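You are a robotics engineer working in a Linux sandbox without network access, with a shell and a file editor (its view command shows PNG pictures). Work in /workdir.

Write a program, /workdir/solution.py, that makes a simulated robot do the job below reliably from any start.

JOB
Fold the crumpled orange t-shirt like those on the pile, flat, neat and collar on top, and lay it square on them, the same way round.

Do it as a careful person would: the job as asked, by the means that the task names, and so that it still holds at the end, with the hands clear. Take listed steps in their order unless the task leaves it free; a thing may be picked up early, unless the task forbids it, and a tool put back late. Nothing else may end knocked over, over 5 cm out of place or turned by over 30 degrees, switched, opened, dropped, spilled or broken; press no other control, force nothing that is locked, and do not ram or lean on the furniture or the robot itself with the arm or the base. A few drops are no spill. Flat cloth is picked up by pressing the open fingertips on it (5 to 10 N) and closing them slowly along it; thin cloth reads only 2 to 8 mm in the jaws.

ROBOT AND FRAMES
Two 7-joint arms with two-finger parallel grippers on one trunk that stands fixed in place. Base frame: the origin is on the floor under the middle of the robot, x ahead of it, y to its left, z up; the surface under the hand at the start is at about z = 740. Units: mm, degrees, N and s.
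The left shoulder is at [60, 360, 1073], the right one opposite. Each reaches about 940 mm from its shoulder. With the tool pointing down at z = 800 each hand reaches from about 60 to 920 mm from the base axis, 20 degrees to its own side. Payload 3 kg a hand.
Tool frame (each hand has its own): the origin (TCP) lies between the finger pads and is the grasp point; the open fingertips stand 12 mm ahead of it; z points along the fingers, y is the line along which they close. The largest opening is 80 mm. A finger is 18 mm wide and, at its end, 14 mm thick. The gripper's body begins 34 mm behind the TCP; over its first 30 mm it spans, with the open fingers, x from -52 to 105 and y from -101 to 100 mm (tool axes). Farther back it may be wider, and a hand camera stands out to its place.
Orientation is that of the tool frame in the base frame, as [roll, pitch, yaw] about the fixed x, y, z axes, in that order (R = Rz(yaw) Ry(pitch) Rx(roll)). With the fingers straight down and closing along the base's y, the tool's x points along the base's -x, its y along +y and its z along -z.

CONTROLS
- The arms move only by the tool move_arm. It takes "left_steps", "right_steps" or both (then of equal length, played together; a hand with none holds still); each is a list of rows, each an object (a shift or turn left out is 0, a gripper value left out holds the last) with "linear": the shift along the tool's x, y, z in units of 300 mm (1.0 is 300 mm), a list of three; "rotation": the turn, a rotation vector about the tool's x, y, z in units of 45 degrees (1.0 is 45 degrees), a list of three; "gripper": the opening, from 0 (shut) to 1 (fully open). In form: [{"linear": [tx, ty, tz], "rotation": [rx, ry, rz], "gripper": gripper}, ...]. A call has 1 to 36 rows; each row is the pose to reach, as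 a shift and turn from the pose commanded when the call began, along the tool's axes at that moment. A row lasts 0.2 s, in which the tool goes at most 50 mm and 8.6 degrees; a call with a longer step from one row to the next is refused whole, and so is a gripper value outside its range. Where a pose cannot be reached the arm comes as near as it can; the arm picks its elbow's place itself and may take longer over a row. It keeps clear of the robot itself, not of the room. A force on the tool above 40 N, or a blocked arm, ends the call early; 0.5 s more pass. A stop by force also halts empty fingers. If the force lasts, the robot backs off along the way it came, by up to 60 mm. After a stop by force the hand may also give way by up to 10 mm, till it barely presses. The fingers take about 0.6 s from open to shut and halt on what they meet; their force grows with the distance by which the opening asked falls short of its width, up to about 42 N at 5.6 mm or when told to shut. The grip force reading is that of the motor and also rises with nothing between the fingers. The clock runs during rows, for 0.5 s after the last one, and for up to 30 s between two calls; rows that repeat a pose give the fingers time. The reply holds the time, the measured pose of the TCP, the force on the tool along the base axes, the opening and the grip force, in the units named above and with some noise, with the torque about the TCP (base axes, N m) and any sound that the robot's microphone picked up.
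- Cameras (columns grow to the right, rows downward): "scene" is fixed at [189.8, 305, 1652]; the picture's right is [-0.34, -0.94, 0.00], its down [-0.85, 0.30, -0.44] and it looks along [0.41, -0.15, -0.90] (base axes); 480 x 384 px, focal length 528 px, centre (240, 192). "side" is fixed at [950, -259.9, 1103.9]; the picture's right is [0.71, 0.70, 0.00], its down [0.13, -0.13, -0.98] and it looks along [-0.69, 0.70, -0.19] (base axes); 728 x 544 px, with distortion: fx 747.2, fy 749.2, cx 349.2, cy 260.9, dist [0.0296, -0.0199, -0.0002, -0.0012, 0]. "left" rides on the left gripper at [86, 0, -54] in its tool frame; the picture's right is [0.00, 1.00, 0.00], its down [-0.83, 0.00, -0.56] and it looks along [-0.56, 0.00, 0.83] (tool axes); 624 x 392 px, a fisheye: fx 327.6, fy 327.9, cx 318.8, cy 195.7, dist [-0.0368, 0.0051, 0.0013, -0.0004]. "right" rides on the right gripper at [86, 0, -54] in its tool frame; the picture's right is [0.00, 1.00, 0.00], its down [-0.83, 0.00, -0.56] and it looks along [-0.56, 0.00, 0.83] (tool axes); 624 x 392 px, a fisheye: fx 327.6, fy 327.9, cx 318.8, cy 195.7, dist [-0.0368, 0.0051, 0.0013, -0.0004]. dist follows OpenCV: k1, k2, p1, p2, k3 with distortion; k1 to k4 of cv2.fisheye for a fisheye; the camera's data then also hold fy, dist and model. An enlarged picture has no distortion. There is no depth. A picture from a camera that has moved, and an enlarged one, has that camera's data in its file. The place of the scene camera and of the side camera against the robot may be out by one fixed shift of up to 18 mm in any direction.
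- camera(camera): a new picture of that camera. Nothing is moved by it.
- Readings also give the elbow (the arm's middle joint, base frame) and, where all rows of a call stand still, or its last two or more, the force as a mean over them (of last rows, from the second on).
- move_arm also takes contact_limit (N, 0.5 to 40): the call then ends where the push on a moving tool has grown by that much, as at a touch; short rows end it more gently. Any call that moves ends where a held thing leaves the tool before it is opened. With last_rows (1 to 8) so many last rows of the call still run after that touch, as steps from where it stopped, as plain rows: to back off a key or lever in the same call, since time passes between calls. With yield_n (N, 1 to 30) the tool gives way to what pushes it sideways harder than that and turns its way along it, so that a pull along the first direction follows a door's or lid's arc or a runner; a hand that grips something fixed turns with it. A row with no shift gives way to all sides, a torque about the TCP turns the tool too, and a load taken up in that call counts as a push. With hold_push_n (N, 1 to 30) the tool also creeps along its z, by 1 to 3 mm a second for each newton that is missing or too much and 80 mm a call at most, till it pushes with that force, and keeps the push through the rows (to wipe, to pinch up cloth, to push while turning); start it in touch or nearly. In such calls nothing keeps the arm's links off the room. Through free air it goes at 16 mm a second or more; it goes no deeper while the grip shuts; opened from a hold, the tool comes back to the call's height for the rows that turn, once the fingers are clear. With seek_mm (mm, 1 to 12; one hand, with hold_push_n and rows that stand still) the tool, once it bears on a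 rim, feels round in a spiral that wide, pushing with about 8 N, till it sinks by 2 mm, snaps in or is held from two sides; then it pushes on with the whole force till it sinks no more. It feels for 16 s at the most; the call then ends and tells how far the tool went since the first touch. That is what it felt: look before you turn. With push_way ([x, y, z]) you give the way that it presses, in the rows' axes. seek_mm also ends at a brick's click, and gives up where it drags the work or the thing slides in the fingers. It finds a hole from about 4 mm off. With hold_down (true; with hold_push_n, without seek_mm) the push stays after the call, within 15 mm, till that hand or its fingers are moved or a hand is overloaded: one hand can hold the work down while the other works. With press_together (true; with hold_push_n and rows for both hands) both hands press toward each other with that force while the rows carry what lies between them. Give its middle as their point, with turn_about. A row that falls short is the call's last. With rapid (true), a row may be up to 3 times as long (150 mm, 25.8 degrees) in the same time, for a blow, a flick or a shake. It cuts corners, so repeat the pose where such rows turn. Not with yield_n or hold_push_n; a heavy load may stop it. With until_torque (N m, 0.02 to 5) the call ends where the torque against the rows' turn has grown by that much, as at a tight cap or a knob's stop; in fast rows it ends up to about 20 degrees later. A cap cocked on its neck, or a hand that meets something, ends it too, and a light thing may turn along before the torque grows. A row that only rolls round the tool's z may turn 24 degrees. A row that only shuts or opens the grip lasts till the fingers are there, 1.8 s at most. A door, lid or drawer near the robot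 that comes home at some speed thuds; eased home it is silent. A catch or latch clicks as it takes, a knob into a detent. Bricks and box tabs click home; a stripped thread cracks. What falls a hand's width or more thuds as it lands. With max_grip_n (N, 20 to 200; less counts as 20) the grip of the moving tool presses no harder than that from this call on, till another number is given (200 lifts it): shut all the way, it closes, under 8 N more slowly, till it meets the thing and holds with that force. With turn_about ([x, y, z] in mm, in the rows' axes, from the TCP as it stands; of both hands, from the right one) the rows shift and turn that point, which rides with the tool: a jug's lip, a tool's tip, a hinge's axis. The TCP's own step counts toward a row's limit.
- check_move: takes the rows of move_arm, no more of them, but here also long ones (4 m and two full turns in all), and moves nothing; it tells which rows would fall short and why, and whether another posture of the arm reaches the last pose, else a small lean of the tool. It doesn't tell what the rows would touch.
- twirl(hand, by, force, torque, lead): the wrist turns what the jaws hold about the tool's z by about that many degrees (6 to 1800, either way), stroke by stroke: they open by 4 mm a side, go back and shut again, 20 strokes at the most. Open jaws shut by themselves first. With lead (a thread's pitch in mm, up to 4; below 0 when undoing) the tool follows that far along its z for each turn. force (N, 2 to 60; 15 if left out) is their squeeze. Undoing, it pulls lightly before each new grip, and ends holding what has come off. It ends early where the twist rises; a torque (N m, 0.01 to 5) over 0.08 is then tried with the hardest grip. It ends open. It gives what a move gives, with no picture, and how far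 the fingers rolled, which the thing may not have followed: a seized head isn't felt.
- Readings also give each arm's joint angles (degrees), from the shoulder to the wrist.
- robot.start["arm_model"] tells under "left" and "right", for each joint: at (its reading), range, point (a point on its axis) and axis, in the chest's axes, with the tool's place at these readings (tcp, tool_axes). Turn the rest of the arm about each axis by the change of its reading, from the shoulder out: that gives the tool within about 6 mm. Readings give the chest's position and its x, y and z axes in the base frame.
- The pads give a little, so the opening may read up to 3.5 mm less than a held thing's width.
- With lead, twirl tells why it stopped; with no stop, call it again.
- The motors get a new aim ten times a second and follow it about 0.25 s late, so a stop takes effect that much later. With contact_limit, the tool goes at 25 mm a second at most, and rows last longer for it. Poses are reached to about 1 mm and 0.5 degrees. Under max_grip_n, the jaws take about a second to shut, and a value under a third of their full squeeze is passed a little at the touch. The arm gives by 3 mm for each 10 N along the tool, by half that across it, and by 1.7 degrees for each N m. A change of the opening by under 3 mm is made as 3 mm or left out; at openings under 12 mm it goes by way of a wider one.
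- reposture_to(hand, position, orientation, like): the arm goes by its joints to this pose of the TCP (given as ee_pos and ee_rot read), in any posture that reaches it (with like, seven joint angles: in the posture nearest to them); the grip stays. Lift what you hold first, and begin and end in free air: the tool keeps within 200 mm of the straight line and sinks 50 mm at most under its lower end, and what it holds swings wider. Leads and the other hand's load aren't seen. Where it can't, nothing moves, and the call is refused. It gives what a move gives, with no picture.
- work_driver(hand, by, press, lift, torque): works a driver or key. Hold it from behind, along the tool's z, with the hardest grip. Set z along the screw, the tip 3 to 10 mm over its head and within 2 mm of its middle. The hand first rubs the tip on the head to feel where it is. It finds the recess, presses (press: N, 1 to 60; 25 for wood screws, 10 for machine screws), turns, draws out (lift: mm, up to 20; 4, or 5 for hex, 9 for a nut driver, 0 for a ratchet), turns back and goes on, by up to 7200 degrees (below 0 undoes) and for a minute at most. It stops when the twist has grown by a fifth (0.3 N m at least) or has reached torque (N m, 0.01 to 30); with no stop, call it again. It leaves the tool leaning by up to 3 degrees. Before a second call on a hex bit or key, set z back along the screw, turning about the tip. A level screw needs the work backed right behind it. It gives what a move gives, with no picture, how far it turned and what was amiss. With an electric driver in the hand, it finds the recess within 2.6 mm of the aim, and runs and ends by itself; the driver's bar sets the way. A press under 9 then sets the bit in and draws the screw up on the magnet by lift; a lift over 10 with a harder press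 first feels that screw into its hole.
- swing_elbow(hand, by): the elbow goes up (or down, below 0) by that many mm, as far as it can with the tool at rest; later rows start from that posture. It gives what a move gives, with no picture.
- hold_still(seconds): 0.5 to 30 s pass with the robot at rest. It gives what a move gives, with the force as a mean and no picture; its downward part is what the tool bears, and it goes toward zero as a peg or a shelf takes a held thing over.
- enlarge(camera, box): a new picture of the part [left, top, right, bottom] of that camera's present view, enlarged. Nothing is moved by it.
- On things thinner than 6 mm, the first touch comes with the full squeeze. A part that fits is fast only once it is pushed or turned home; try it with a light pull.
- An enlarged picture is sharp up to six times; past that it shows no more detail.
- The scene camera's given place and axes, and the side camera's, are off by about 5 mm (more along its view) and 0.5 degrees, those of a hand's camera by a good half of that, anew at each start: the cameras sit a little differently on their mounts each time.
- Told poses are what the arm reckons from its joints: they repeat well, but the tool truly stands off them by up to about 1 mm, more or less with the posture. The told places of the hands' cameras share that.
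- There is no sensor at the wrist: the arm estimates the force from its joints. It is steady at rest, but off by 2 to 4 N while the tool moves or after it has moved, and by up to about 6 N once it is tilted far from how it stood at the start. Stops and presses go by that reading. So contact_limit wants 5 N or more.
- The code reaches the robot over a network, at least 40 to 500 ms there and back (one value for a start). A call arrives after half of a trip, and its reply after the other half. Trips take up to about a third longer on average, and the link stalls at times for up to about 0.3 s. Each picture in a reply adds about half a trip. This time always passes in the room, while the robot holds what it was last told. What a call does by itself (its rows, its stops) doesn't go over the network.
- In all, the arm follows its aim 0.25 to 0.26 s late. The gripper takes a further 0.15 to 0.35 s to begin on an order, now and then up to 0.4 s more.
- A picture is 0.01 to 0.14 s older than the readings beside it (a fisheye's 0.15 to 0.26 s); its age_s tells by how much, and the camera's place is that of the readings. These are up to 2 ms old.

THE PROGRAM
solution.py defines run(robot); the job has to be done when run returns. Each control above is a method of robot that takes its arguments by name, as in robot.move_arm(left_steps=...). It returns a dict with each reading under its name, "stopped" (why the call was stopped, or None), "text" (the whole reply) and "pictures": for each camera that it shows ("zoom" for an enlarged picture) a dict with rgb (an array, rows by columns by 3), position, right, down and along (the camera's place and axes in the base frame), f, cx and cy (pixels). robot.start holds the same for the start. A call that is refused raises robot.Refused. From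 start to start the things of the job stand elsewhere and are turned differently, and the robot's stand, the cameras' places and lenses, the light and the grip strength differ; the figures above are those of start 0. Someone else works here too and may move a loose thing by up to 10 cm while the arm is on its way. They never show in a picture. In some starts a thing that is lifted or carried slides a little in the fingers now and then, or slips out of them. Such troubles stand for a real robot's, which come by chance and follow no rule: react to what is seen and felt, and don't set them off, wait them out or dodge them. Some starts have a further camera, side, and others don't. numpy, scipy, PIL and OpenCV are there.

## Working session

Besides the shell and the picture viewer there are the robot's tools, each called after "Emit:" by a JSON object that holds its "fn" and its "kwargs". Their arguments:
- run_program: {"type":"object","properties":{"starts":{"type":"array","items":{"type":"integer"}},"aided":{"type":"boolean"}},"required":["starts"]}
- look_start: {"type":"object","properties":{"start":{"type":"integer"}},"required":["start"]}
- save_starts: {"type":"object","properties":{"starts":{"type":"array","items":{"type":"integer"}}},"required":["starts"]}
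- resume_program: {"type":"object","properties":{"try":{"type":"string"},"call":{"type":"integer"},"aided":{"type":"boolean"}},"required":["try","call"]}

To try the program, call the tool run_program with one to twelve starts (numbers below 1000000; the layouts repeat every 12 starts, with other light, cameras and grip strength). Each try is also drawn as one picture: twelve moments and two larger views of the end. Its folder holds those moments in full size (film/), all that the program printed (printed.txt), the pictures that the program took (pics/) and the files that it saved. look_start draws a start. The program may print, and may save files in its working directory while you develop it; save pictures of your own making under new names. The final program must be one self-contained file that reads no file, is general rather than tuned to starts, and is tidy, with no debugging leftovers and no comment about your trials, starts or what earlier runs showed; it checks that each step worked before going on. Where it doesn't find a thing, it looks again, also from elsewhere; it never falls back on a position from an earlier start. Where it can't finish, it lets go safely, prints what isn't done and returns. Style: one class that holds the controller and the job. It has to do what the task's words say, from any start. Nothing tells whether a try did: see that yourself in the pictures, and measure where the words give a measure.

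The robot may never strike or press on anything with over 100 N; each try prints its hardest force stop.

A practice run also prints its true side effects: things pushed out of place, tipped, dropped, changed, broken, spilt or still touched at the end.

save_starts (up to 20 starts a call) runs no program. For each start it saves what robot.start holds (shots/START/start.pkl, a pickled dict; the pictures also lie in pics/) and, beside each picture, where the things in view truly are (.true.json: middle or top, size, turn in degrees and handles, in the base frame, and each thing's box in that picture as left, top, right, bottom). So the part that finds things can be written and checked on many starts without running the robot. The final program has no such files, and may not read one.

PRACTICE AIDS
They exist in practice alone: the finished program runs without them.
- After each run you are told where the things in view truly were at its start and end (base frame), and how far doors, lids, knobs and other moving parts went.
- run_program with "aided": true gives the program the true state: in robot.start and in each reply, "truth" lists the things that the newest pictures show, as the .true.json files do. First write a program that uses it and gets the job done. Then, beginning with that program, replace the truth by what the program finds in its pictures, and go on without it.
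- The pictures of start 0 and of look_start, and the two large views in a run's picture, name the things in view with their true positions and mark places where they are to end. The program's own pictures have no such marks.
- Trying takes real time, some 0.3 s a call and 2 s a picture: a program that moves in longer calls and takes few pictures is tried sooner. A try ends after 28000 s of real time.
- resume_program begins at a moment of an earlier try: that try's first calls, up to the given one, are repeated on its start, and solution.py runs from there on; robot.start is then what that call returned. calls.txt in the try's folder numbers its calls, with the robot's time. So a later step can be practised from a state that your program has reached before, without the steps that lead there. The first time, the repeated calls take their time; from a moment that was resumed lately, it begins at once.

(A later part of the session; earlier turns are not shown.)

View /workdir/tmp/c.png

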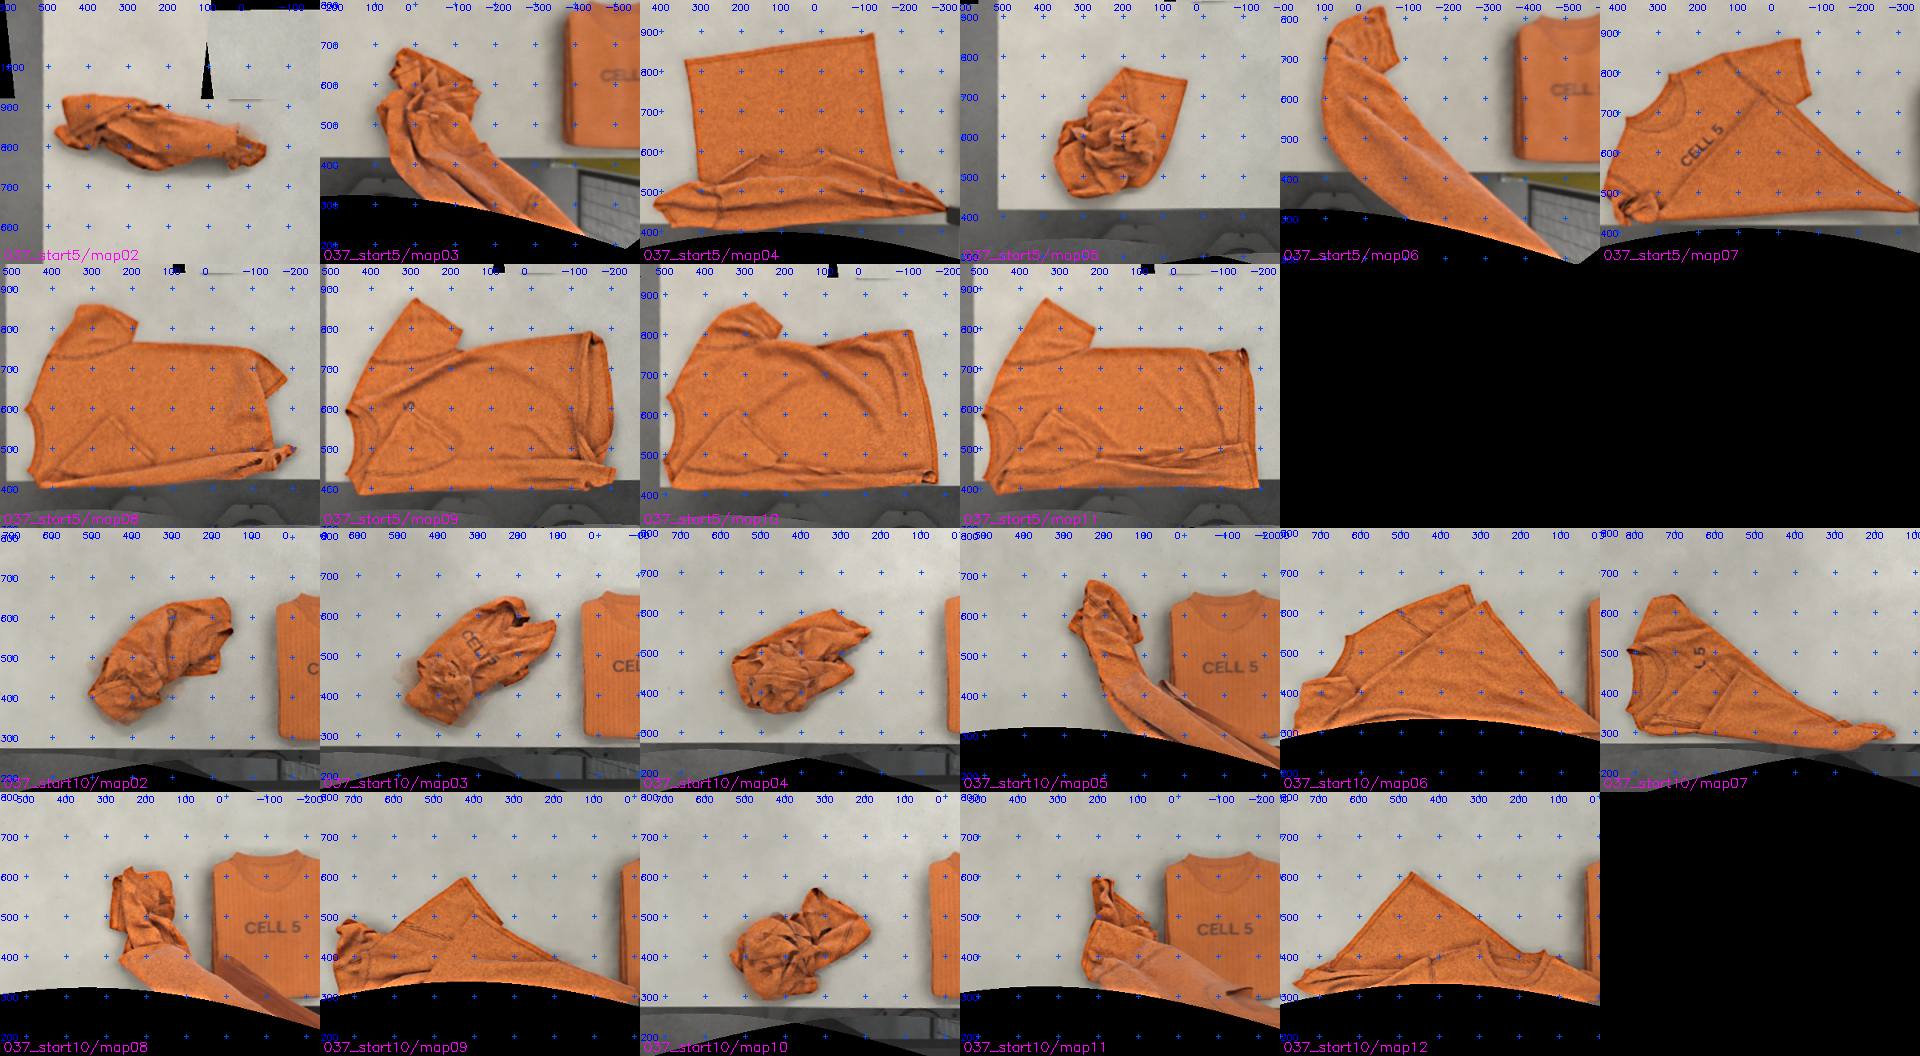

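```bash
cd /workdir && wc main.py && sed -n 1,420p main.py
```

```text
 1208  8090 68482 main.py
"""Fold a crumpled orange t-shirt and lay it on the pile of folded ones."""
import re

import cv2
import numpy as np
from scipy.spatial.transform import Rotation

HANDS = ("left", "right")

# The robot (mm, degrees).
SHOULDER = {"left": np.array([60.0, 360.0, 1073.0]), "right": np.array([60.0, -360.0, 1073.0])}
UPPER_ARM, FOREARM, WRIST_OFFSET, TOOL_LENGTH = 327.0, 393.0, 88.0, 207.6
WRIST_RANGE = (270.0, 708.0)
YAW_RANGE = {"left": np.array([-200.0, 110.0]), "right": np.array([-110.0, 200.0])}
FACING = {"left": -90.0, "right": 90.0}
FINGERTIP, HIGHEST = 12.0, 780.0
FINGERS_DOWN = Rotation.from_matrix(np.diag([-1.0, 1.0, -1.0]))
TABLE_Z = 740.0

# The map of the table.
CELL = 2.0
MAP_X, MAP_Y = np.meshgrid(np.arange(1200.0, 150.0, -CELL), np.arange(1050.0, -1050.0, -CELL), indexing="ij")

# The shirt.
HALF_WIDTH, LENGTH, SLEEVE = 240.0, 670.0, 125.0
COLLAR = [(-34, 140), (-17, 92), (0, 76), (-12, 55), (-20, 20), (-20, -20), (-12, -55), (0, -76), (-17, -92), (-34, -140)]
FLANK = [(-34, -140), (-60, -212), (-172, -368), (-292, -292), (-278, -243), (-400, -243)]
SLEEVE_TIP = 360.0

# The folds.
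PINCH, WIDE_PINCH = 44.0, 54.0
WIDTH_AT_CHEST, WIDTH_AT_HEM = 278.0, 268.0
HEM_BITE, PACKET_BITE, INSET = 40.0, 63.0, 30.0

# The pile, measured from its middle toward the collar.
PILE_HEIGHT, HANGING = 39.0, 75.0
LANDING, PRINT_AT, PRINT_TO_GRIP = 12.0, 18.0, 128.0
MOST_EXTENT = {"collar": 206.0, "fold": 203.0, "left": 165.0, "right": 165.0}

PUSH_RISE, PUSH_SPEED = 3.0, 10.0
MOST_FLIPS, MOST_SETBACKS, MOST_SECONDS = 8, 8, 1500.0


class Setback(Exception):
    """A step did not work."""


def unit(degrees):
    return np.array([np.cos(np.radians(degrees)), np.sin(np.radians(degrees))])


def heading(vector):
    return np.degrees(np.arctan2(vector[1], vector[0]))


def nearest_turn(angle, to, period=360.0):
    return to + (angle - to + period / 2) % period - period / 2


def middling(values):
    values = values[np.isfinite(values)]
    return np.median(values) if len(values) else np.nan


def place(xy, height, yaw, lean=(0.0, 0.0)):
    """A hand pose: fingertips `height` over the table at xy, turned by yaw, leaning by degrees along x and y."""
    return np.array([xy[0], xy[1], TABLE_Z + FINGERTIP + height, yaw, lean[0], lean[1]], float)


def raised(pose, up):
    return pose + [0, 0, up, 0, 0, 0]


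def cells(points):
    points = np.asarray(points, float)
    return np.round(np.stack([MAP_Y[0, 0] - points[..., 1], MAP_X[0, 0] - points[..., 0]], -1) / CELL).astype(np.int32)


def sample(grid, points):
    at = cells(points)
    return grid[np.clip(at[..., 1], 0, grid.shape[0] - 1), np.clip(at[..., 0], 0, grid.shape[1] - 1)]


def points_of(mask):
    return np.stack([MAP_X[mask], MAP_Y[mask]], -1)


def area_of(mask):
    return np.count_nonzero(mask) * CELL ** 2


def outline_of(mask):
    contours = cv2.findContours(mask.astype(np.uint8), cv2.RETR_EXTERNAL, cv2.CHAIN_APPROX_NONE)[0]
    column, row = max(contours, key=cv2.contourArea)[:, 0].T
    return np.stack([MAP_X[row, column], MAP_Y[row, column]], -1)


def dotted(corners, step):
    corners = np.asarray(corners, float)
    way = np.concatenate([[0], np.cumsum(np.linalg.norm(np.diff(corners, axis=0), axis=1))])
    return np.column_stack([np.interp(np.arange(0, way[-1], step), way, column) for column in corners.T])


def disc(radius):
    size = 2 * int(round(radius / CELL)) + 1
    return cv2.getStructuringElement(cv2.MORPH_ELLIPSE, (size, size))


def blobs(mask, least_area=8000.0):
    """The connected parts of a mask with their holes filled, largest first."""
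    mask = cv2.morphologyEx(mask.astype(np.uint8), cv2.MORPH_OPEN, disc(2))
    contours = cv2.findContours(mask, cv2.RETR_EXTERNAL, cv2.CHAIN_APPROX_NONE)[0]
    return [cv2.drawContours(np.zeros_like(mask), [c], 0, 1, -1) > 0
            for c in sorted(contours, key=cv2.contourArea, reverse=True) if cv2.contourArea(c) * CELL ** 2 > least_area]


class Frame:
    """Coordinates on the table: s along a heading (hem to collar), w to the left of it."""

    def __init__(self, origin, angle):
        self.origin, self.angle = np.asarray(origin, float), angle
        self.axes = np.array([unit(angle), unit(angle + 90)])

    def at(self, s, w):
        return self.origin + np.stack(np.broadcast_arrays(s, w), -1) @ self.axes

    def of(self, points):
        return ((np.asarray(points) - self.origin) @ self.axes.T).T

    def of_map(self):
        return self.of(np.dstack([MAP_X.T, MAP_Y.T]))


class ShirtFolder:
    def __init__(self, robot):
        self.robot = robot
        self.state = robot.start
        self.aim = {hand: self.measured(hand, 0.0) for hand in HANDS}
        self.holding, self.hold_failed, self.untouched = set(), False, True
        self.face_down, self.flips, self.smoothed, self.on_pile = False, 0, False, False
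        self.pile = self.pile_home = None
        self.right_edge = -np.inf

    def note(self, *what):
        pass

    # ---------------------------------------------------------------- motion

    def measured(self, hand, yaw_near):
        turn = Rotation.from_euler("xyz", self.state[hand + "_ee_rot"], degrees=True)
        fingers = turn.apply([0, 0, 1])
        lean = np.degrees(np.arccos(np.clip(-fingers[2], -1, 1))) * unit(heading(fingers))
        yaw = (self.attitude(0.0, lean).inv() * turn).as_rotvec(degrees=True)[2]
        return np.array([*self.state[hand + "_ee_pos"], nearest_turn(-yaw, yaw_near), *lean])

    @staticmethod
    def attitude(yaw, lean):
        tilt = Rotation.from_rotvec([lean[1], -lean[0], 0.0], degrees=True)
        return tilt * Rotation.from_euler("z", yaw, degrees=True) * FINGERS_DOWN

    def wrist_miss(self, hand, position, leans):
        """For each lean, how far the wrist is out of its range, or so near that the elbow backs out past the table's end."""
        size = np.radians(np.linalg.norm(leans, axis=1))
        fingers = np.column_stack([np.radians(leans) * np.sinc(size / np.pi)[:, None], -np.cos(size)])
        flange = position - SHOULDER[hand] - TOOL_LENGTH * fingers
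        across = flange - np.sum(flange * fingers, axis=1, keepdims=True) * fingers
        x, y, z = (flange - WRIST_OFFSET * across / np.linalg.norm(across, axis=1, keepdims=True)).T
        reach = np.sqrt(x ** 2 + y ** 2 + z ** 2)
        due = np.clip(reach, *WRIST_RANGE)
        rise = np.arcsin(z / reach) + np.arccos((UPPER_ARM ** 2 + due ** 2 - FOREARM ** 2) / (2 * UPPER_ARM * due))
        elbow_y = SHOULDER[hand][1] + UPPER_ARM * np.cos(rise) * y / np.hypot(x, y)
        return np.abs(reach - due) + np.maximum(self.right_edge - 55 - elbow_y, 0)

    def reaching(self, hand, pose):
        """The pose with the least extra lean that brings the wrist into its range, and by how much it still misses."""
        azimuth = heading(pose[:3] - SHOULDER[hand])
        extra = np.arange(-50.0, 90.0, 0.25)
        leans = pose[4:] + extra[:, None] * unit(azimuth)
        miss = self.wrist_miss(hand, pose[:3], leans)
        best = np.argmin(miss + 0.2 * np.abs(extra))
        return np.array([*pose[:3], np.clip(pose[3], *(azimuth + YAW_RANGE[hand])), *leans[best]]), miss[best]

    def seated(self, hand, pose, most_turn=60):
        """The pose brought into reach by turning it and leaning it about its closing line, or None."""
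        turn, extra = (grid.ravel() for grid in np.meshgrid(np.arange(-most_turn, most_turn + 1, 3), np.arange(-36, 37)))
        across = unit(pose[3] + turn).T
        leans = np.linalg.norm(pose[4:]) * unit(heading(pose[4:]) + turn).T + extra[:, None] * across
        lean = np.sum(leans * across, axis=1)
        aside = np.abs(extra * (across @ unit(heading(pose[:3] - SHOULDER[hand]) + 90)))
        # Past these leans the camera or the gripper's body meets the table.
        possible = (self.wrist_miss(hand, pose[:3], leans) < 0.5) & (-36 <= lean) & (lean <= 22)
        best = np.argmin(np.where(possible, np.abs(turn) + 0.5 * np.abs(extra) + 4 * np.maximum(aside - 5, 0), np.inf))
        return np.array([*pose[:3], pose[3] + turn[best], *leans[best]]) if possible.any() else None

    def farthest_x(self, hand, y, height):
        return next((x for x in np.arange(1000.0, 400.0, -10.0) if self.reaching(hand, place((x, y), height, 0))[1] < 0.5), 400.0)

    def move(self, ways, speed=48.0, ease=1, opening=None, **options):
        """Take the hands through their lists of poses, in step with each other."""
        ways = {hand: np.vstack([self.aim[hand], way]) for hand, way in ways.items()}
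        legs = len(next(iter(ways.values()))) - 1

        def along(hand, times):
            way = ways[hand]
            poses = np.column_stack([np.interp(times, np.arange(legs + 1), column) for column in way.T])
            return np.array([self.reaching(hand, pose)[0] for pose in poses])

        fine = np.linspace(0, legs, 16 * legs + 1)
        cost = np.full(len(fine) - 1, 1e-3)
        for hand in ways:
            step = np.diff(along(hand, fine), axis=0)
            cost = np.maximum.reduce([cost, np.linalg.norm(step[:, :3], axis=1) / speed, np.linalg.norm(step[:, 3:], axis=1) / 7.5])
        total = np.concatenate([[0], np.cumsum(cost)])
        if ease > 1:
            marks = np.linspace(0, total[-1], int(np.ceil(total[-1])) + 1)
            marks = np.convolve(np.pad(marks, ease - 1, mode="edge"), np.ones(ease) / ease, "valid")[1:]
        else:
            marks = np.concatenate([np.linspace(a, b, int(np.ceil(b - a)) + 1)[1:] for a, b in zip(total[:-1:16], total[16::16])])
        return self.play({hand: along(hand, np.interp(marks, total, fine)) for hand in ways}, opening, **options)

    def play(self, rows, opening=None, jolts=0, **options):
        """Run the rows; so many times, they go on after a passing jolt or a halt near the other arm."""
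        rows = {hand: np.vstack([self.aim[hand], poses]) for hand, poses in rows.items()}
        steps = [np.diff(poses, axis=0) for poses in rows.values()]
        parts = np.max([np.maximum(np.linalg.norm(d[:, :3], axis=1) / 49.5, np.linalg.norm(d[:, 3:], axis=1) / 8.2) for d in steps], axis=0)
        times = np.concatenate([i + np.arange(1, n + 1) / n for i, n in enumerate(np.floor(parts).astype(int) + 1)])
        rows = {hand: np.column_stack([np.interp(times, np.arange(len(poses)), c) for c in poses.T]) for hand, poses in rows.items()}
        openings = np.broadcast_to(opening, len(parts))[np.ceil(times).astype(int) - 1]
        first = 0
        while first < len(times):
            going = "right" in rows and np.linalg.norm(rows["right"][-1, :3] - self.aim["right"][:3]) > 105
            last = first + (3 if going and not self.tuck_elbow() else 36)
            steps = {hand + "_steps": [self.row(hand, *row) for row in zip(poses[first:last], openings[first:])] for hand, poses in rows.items()}
            self.state = self.robot.move_arm(**steps, **options)
            short = False
            for hand, poses in rows.items():
                goal = poses[first:last][-1]
                here = self.measured(hand, (goal[3] + self.aim[hand][3]) / 2)
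                miss = np.linalg.norm(here[:3] - goal[:3])
                astray = miss > 7 or np.linalg.norm(here[3:] - goal[3:]) > 3 or "hand out of reach" in self.state["text"]
                self.aim[hand] = here if astray or self.state["stopped"] else goal
                short |= miss > 15
            self.note("move")
            empty = {hand for hand in self.holding if self.state[hand + "_opening"] < 0.8}
            if empty:
                self.holding -= empty
                raise Setback("the shirt slipped from the %s hand" % " and the ".join(empty))
            jolt = re.search(r"row (\d+).*(passed its limit|(meet|near) the other arm)", self.state["text"])
            if jolt and jolts and max(np.linalg.norm(self.state[hand + "_contact_force"]) for hand in rows) < 14:
                rest = min(first + int(jolt[1]), len(times)) - 1
                return self.play({hand: poses[rest:] for hand, poses in rows.items()}, openings[rest:], jolts - 1, **options)
            if short or self.state["stopped"]:
                return False
            first = last
        return True

    def tuck_elbow(self):
        """Raise the right elbow if it has dodged out to the side, where it could meet the room; tells whether it is up."""
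        def out():
            flange = self.aim["right"][:2] - TOOL_LENGTH * np.radians(self.aim["right"][4:])
            shoulder = SHOULDER["right"][:2]
            return (self.state["right_elbow"][:2] - shoulder) @ unit(heading(flange - shoulder) - 90) > 45
        if out():
            self.state = self.robot.swing_elbow(hand="right", by=300)
            self.note("swing")
            self.note("move")
        return not out()

    def row(self, hand, pose, opening):
        start = self.aim[hand]
        back = self.attitude(start[3], start[4:]).inv()
        row = {"linear": (back.apply(pose[:3] - start[:3]) / 300).tolist(),
               "rotation": ((back * self.attitude(pose[3], pose[4:])).as_rotvec(degrees=True) / 45).tolist()}
        if opening is not None:
            row["gripper"] = float(opening) / 80
        return row

    def shifted(self, hand, xy=(0.0, 0.0), up=0.0):
        return self.aim[hand] + [xy[0], xy[1], up, 0, 0, 0]

    def carry(self, ways, speed=48.0, ease=1):
        if not self.move(ways, speed, ease, jolts=2):
            raise Setback("an arm could not follow its way")

    @staticmethod
    def aside(hand, pose):
        """The pose from which a hand slips in under the other arm; elsewhere, the pose itself."""
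        other = SHOULDER[hand][:2] * [1, -1]
        return pose - [0, np.sign(other[1]) * 1.5 * max(400 - np.linalg.norm(pose[:2] - other), 0), 0, 0, 0, 0]

    def rise(self, hands, height):
        low = [hand for hand in hands if self.aim[hand][2] < TABLE_Z + height]
        if low:
            self.move({hand: [self.shifted(hand, up=TABLE_Z + height - self.aim[hand][2])] for hand in low})

    def travel(self, poses, opening):
        """Take empty hands through free air to their poses, and leave their elbows upright."""
        self.rise(poses, 70)
        self.move({hand: [self.aside(hand, self.aim[hand]), self.aside(hand, pose), pose] for hand, pose in poses.items()}, ease=2, opening=opening)
        for hand, pose in poses.items():
            self.aim[hand] = self.measured(hand, self.aim[hand][3])
            self.untwist(hand, self.reaching(hand, pose)[0])

    def untwist(self, hand, pose):
        if abs(self.twist(hand)) > 25 or np.linalg.norm(self.aim[hand] - pose) > 12:
            side, azimuth = (1 if hand == "right" else -1), heading(pose[:3] - SHOULDER[hand])
            self.reposture(hand, pose, [side * azimuth, 20, 0, 100, 0, 60, side * (azimuth - pose[3])])

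    def twist(self, hand):
        return self.state[hand + "_joint angles"][2]

    def twist_right_arm(self, twist):
        """Twist the upper arm, with the hand at rest."""
        change = twist - self.twist("right")
        self.reposture("right", self.aim["right"], np.add(self.state["right_joint angles"], [-change, 0, change, 0, 0, 0, 0]).tolist())

    def reposture(self, hand, pose, like):
        orientation = self.attitude(pose[3], pose[4:]).as_euler("xyz", degrees=True)
        try:
            self.state = self.robot.reposture_to(hand=hand, position=pose[:3].tolist(), orientation=orientation.tolist(), like=like)
        except self.robot.Refused as no:
            self.note("refused", str(no))
            return
        self.aim[hand] = self.measured(hand, pose[3])
        self.note("move")

    def press(self, poses, opening, thickness, force, scooping=False):
        """Set the open fingertips on the cloth that lies at these poses, with about that force."""
        poses = {hand: self.seated(hand, pose) for hand, pose in poses.items()}
        if any(pose is None for pose in poses.values()):
            raise Setback("the shirt lies out of reach")
        self.travel({hand: raised(pose, thickness + 60) for hand, pose in poses.items()}, opening)
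        for hand, pose in poses.items():
            self.check_in_place(hand, pose)
            if scooping:
                pose[:2] = self.over_corner(hand, opening)
        self.carry({hand: [raised(pose, thickness)] for hand, pose in poses.items()}, 30)
        free = set(poses)
        for _ in range(4):
            arrived = self.move({hand: [raised(poses[hand], 0.4)] for hand in free}, speed=2.5, contact_limit=8)
            free = {hand for hand in free if not arrived and hand not in (self.state["stopped"] or "")}
            if not free:
                break
        else:
            raise Setback("a hand could not get down to the shirt")
        rows = {}
        for hand in poses:
            sink = 0.0 if scooping and self.gap(hand) < 0.8 else 0.3 * force
            rows[hand] = raised(self.dipped(hand) if scooping else self.aim[hand], self.state[hand + "_ee_pos"][2] - sink - self.aim[hand][2])
        self.play({hand: [row] for hand, row in rows.items()})

    def gap(self, hand):
        """The height of the hand's outer fingertip over the table."""
        tips = Rotation.from_euler("xyz", self.state[hand + "_ee_rot"], degrees=True).apply(
            [[x, y * (self.state[hand + "_opening"] / 2 + 14), FINGERTIP] for x in (-9, 9) for y in (-1, 1)])
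        return self.state[hand + "_ee_pos"][2] + tips[tips[:, :2] @ self.closing(hand) < 0, 2].min() - TABLE_Z

    def dipped(self, hand):
        """The hand's pose, tilted about the inner finger, which bears on the cloth, till the outer one is just above the table."""
        opening = self.state[hand + "_opening"]
        dip = np.clip((self.gap(hand) - 1.7) / (opening + 14), -0.03, 0.0022 * opening)
        self.note("dip", hand, self.gap(hand))
        return self.aim[hand] + [0, 0, -dip * opening / 2, 0, *np.degrees(dip) * self.closing(hand)]

    def closing(self, hand):
        """The way along the hand's closing line that leads into the shirt."""
        line = unit(self.aim[hand][3] + 90)
        return line * np.sign(line @ (self.middle - self.aim[hand][:2]))

    def gather(self, hands, wide, narrow, sweep):
        """Close the fingers while the hands go into the shirt, by the share `sweep` of a finger's way."""
        openings = np.linspace(wide, narrow, int((wide - narrow) / 8 + 1.5))
        shifts = np.linspace(0, sweep * (wide - max(narrow, 8)) / 2, len(openings))
        self.play({hand: [self.shifted(hand, shift * self.closing(hand)) for shift in shifts] for hand in hands}, [*openings[1:], narrow], jolts=1)

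    def pinch(self, grips, opening=PINCH, thickness=12.0, force=9.0, least=1.0, sweep=0.0):
        """Take the cloth between the fingers; a hand that catches too little tries again farther in."""
        for _ in range(3):
            self.press(grips, opening, thickness, force, sweep > 0)
            if sweep > 0:
                for wide, narrow in ((1, 0.72), (0.72, 0.45)):
                    self.gather(grips, wide * opening, narrow * opening, sweep)
                    self.play({hand: [self.dipped(hand)] for hand in grips})
                self.gather(grips, narrow * opening, 0, sweep)
            elif sweep:
                self.gather(grips, opening, 0, sweep)
            else:
                self.play({hand: [self.aim[hand]] for hand in grips}, opening / 2)
            self.play({hand: [self.aim[hand]] for hand in grips}, 0.0, jolts=2)
            self.untouched = False
            self.holding |= {hand for hand in grips if self.state[hand + "_opening"] >= least}
            grips = {hand: pose + [*14 * unit(heading(self.middle - pose[:2])), 0, 0, 0, 0]
                     for hand, pose in grips.items() if hand not in self.holding}
            if not grips:
                return
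            self.move({hand: [self.shifted(hand, up=4)] for hand in grips})
            self.let_go(grips)
        raise Setback("a hand could not catch the cloth")

    def let_go(self, hands, sweep=(0.0, 0.0), opening=40.0):
        """Open the hands, sweep the gathered cloth flat and rise."""
        self.holding -= set(hands)
        self.hold_failed &= "right" in self.holding
        self.play({hand: [self.aim[hand]] for hand in hands}, opening)
        ways = {}
        for hand in hands:
            # The sweep ends where the hand would have to lean its body into the cloth.
            for part in np.linspace(sweep, (0, 0), 9):
                if np.linalg.norm(self.reaching(hand, self.shifted(hand, part))[0][4:] - self.aim[hand][4:]) < 9:
                    break
            ways[hand] = [self.shifted(hand, part), self.shifted(hand, 1.3 * part, 80)]
        self.move(ways, speed=25)

    # ---------------------------------------------------------------- seeing

    @staticmethod
    def seen_at(picture, *grid):
        """The colours that a hand's picture shows at a grid of x, y and z, and how well it shows each."""
        rays = np.dstack(np.broadcast_arrays(*grid)).astype(np.float32) - np.float32(picture["position"])
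        x, y, z = (rays @ np.float32(picture[axis]) for axis in ("right", "down", "along"))
```

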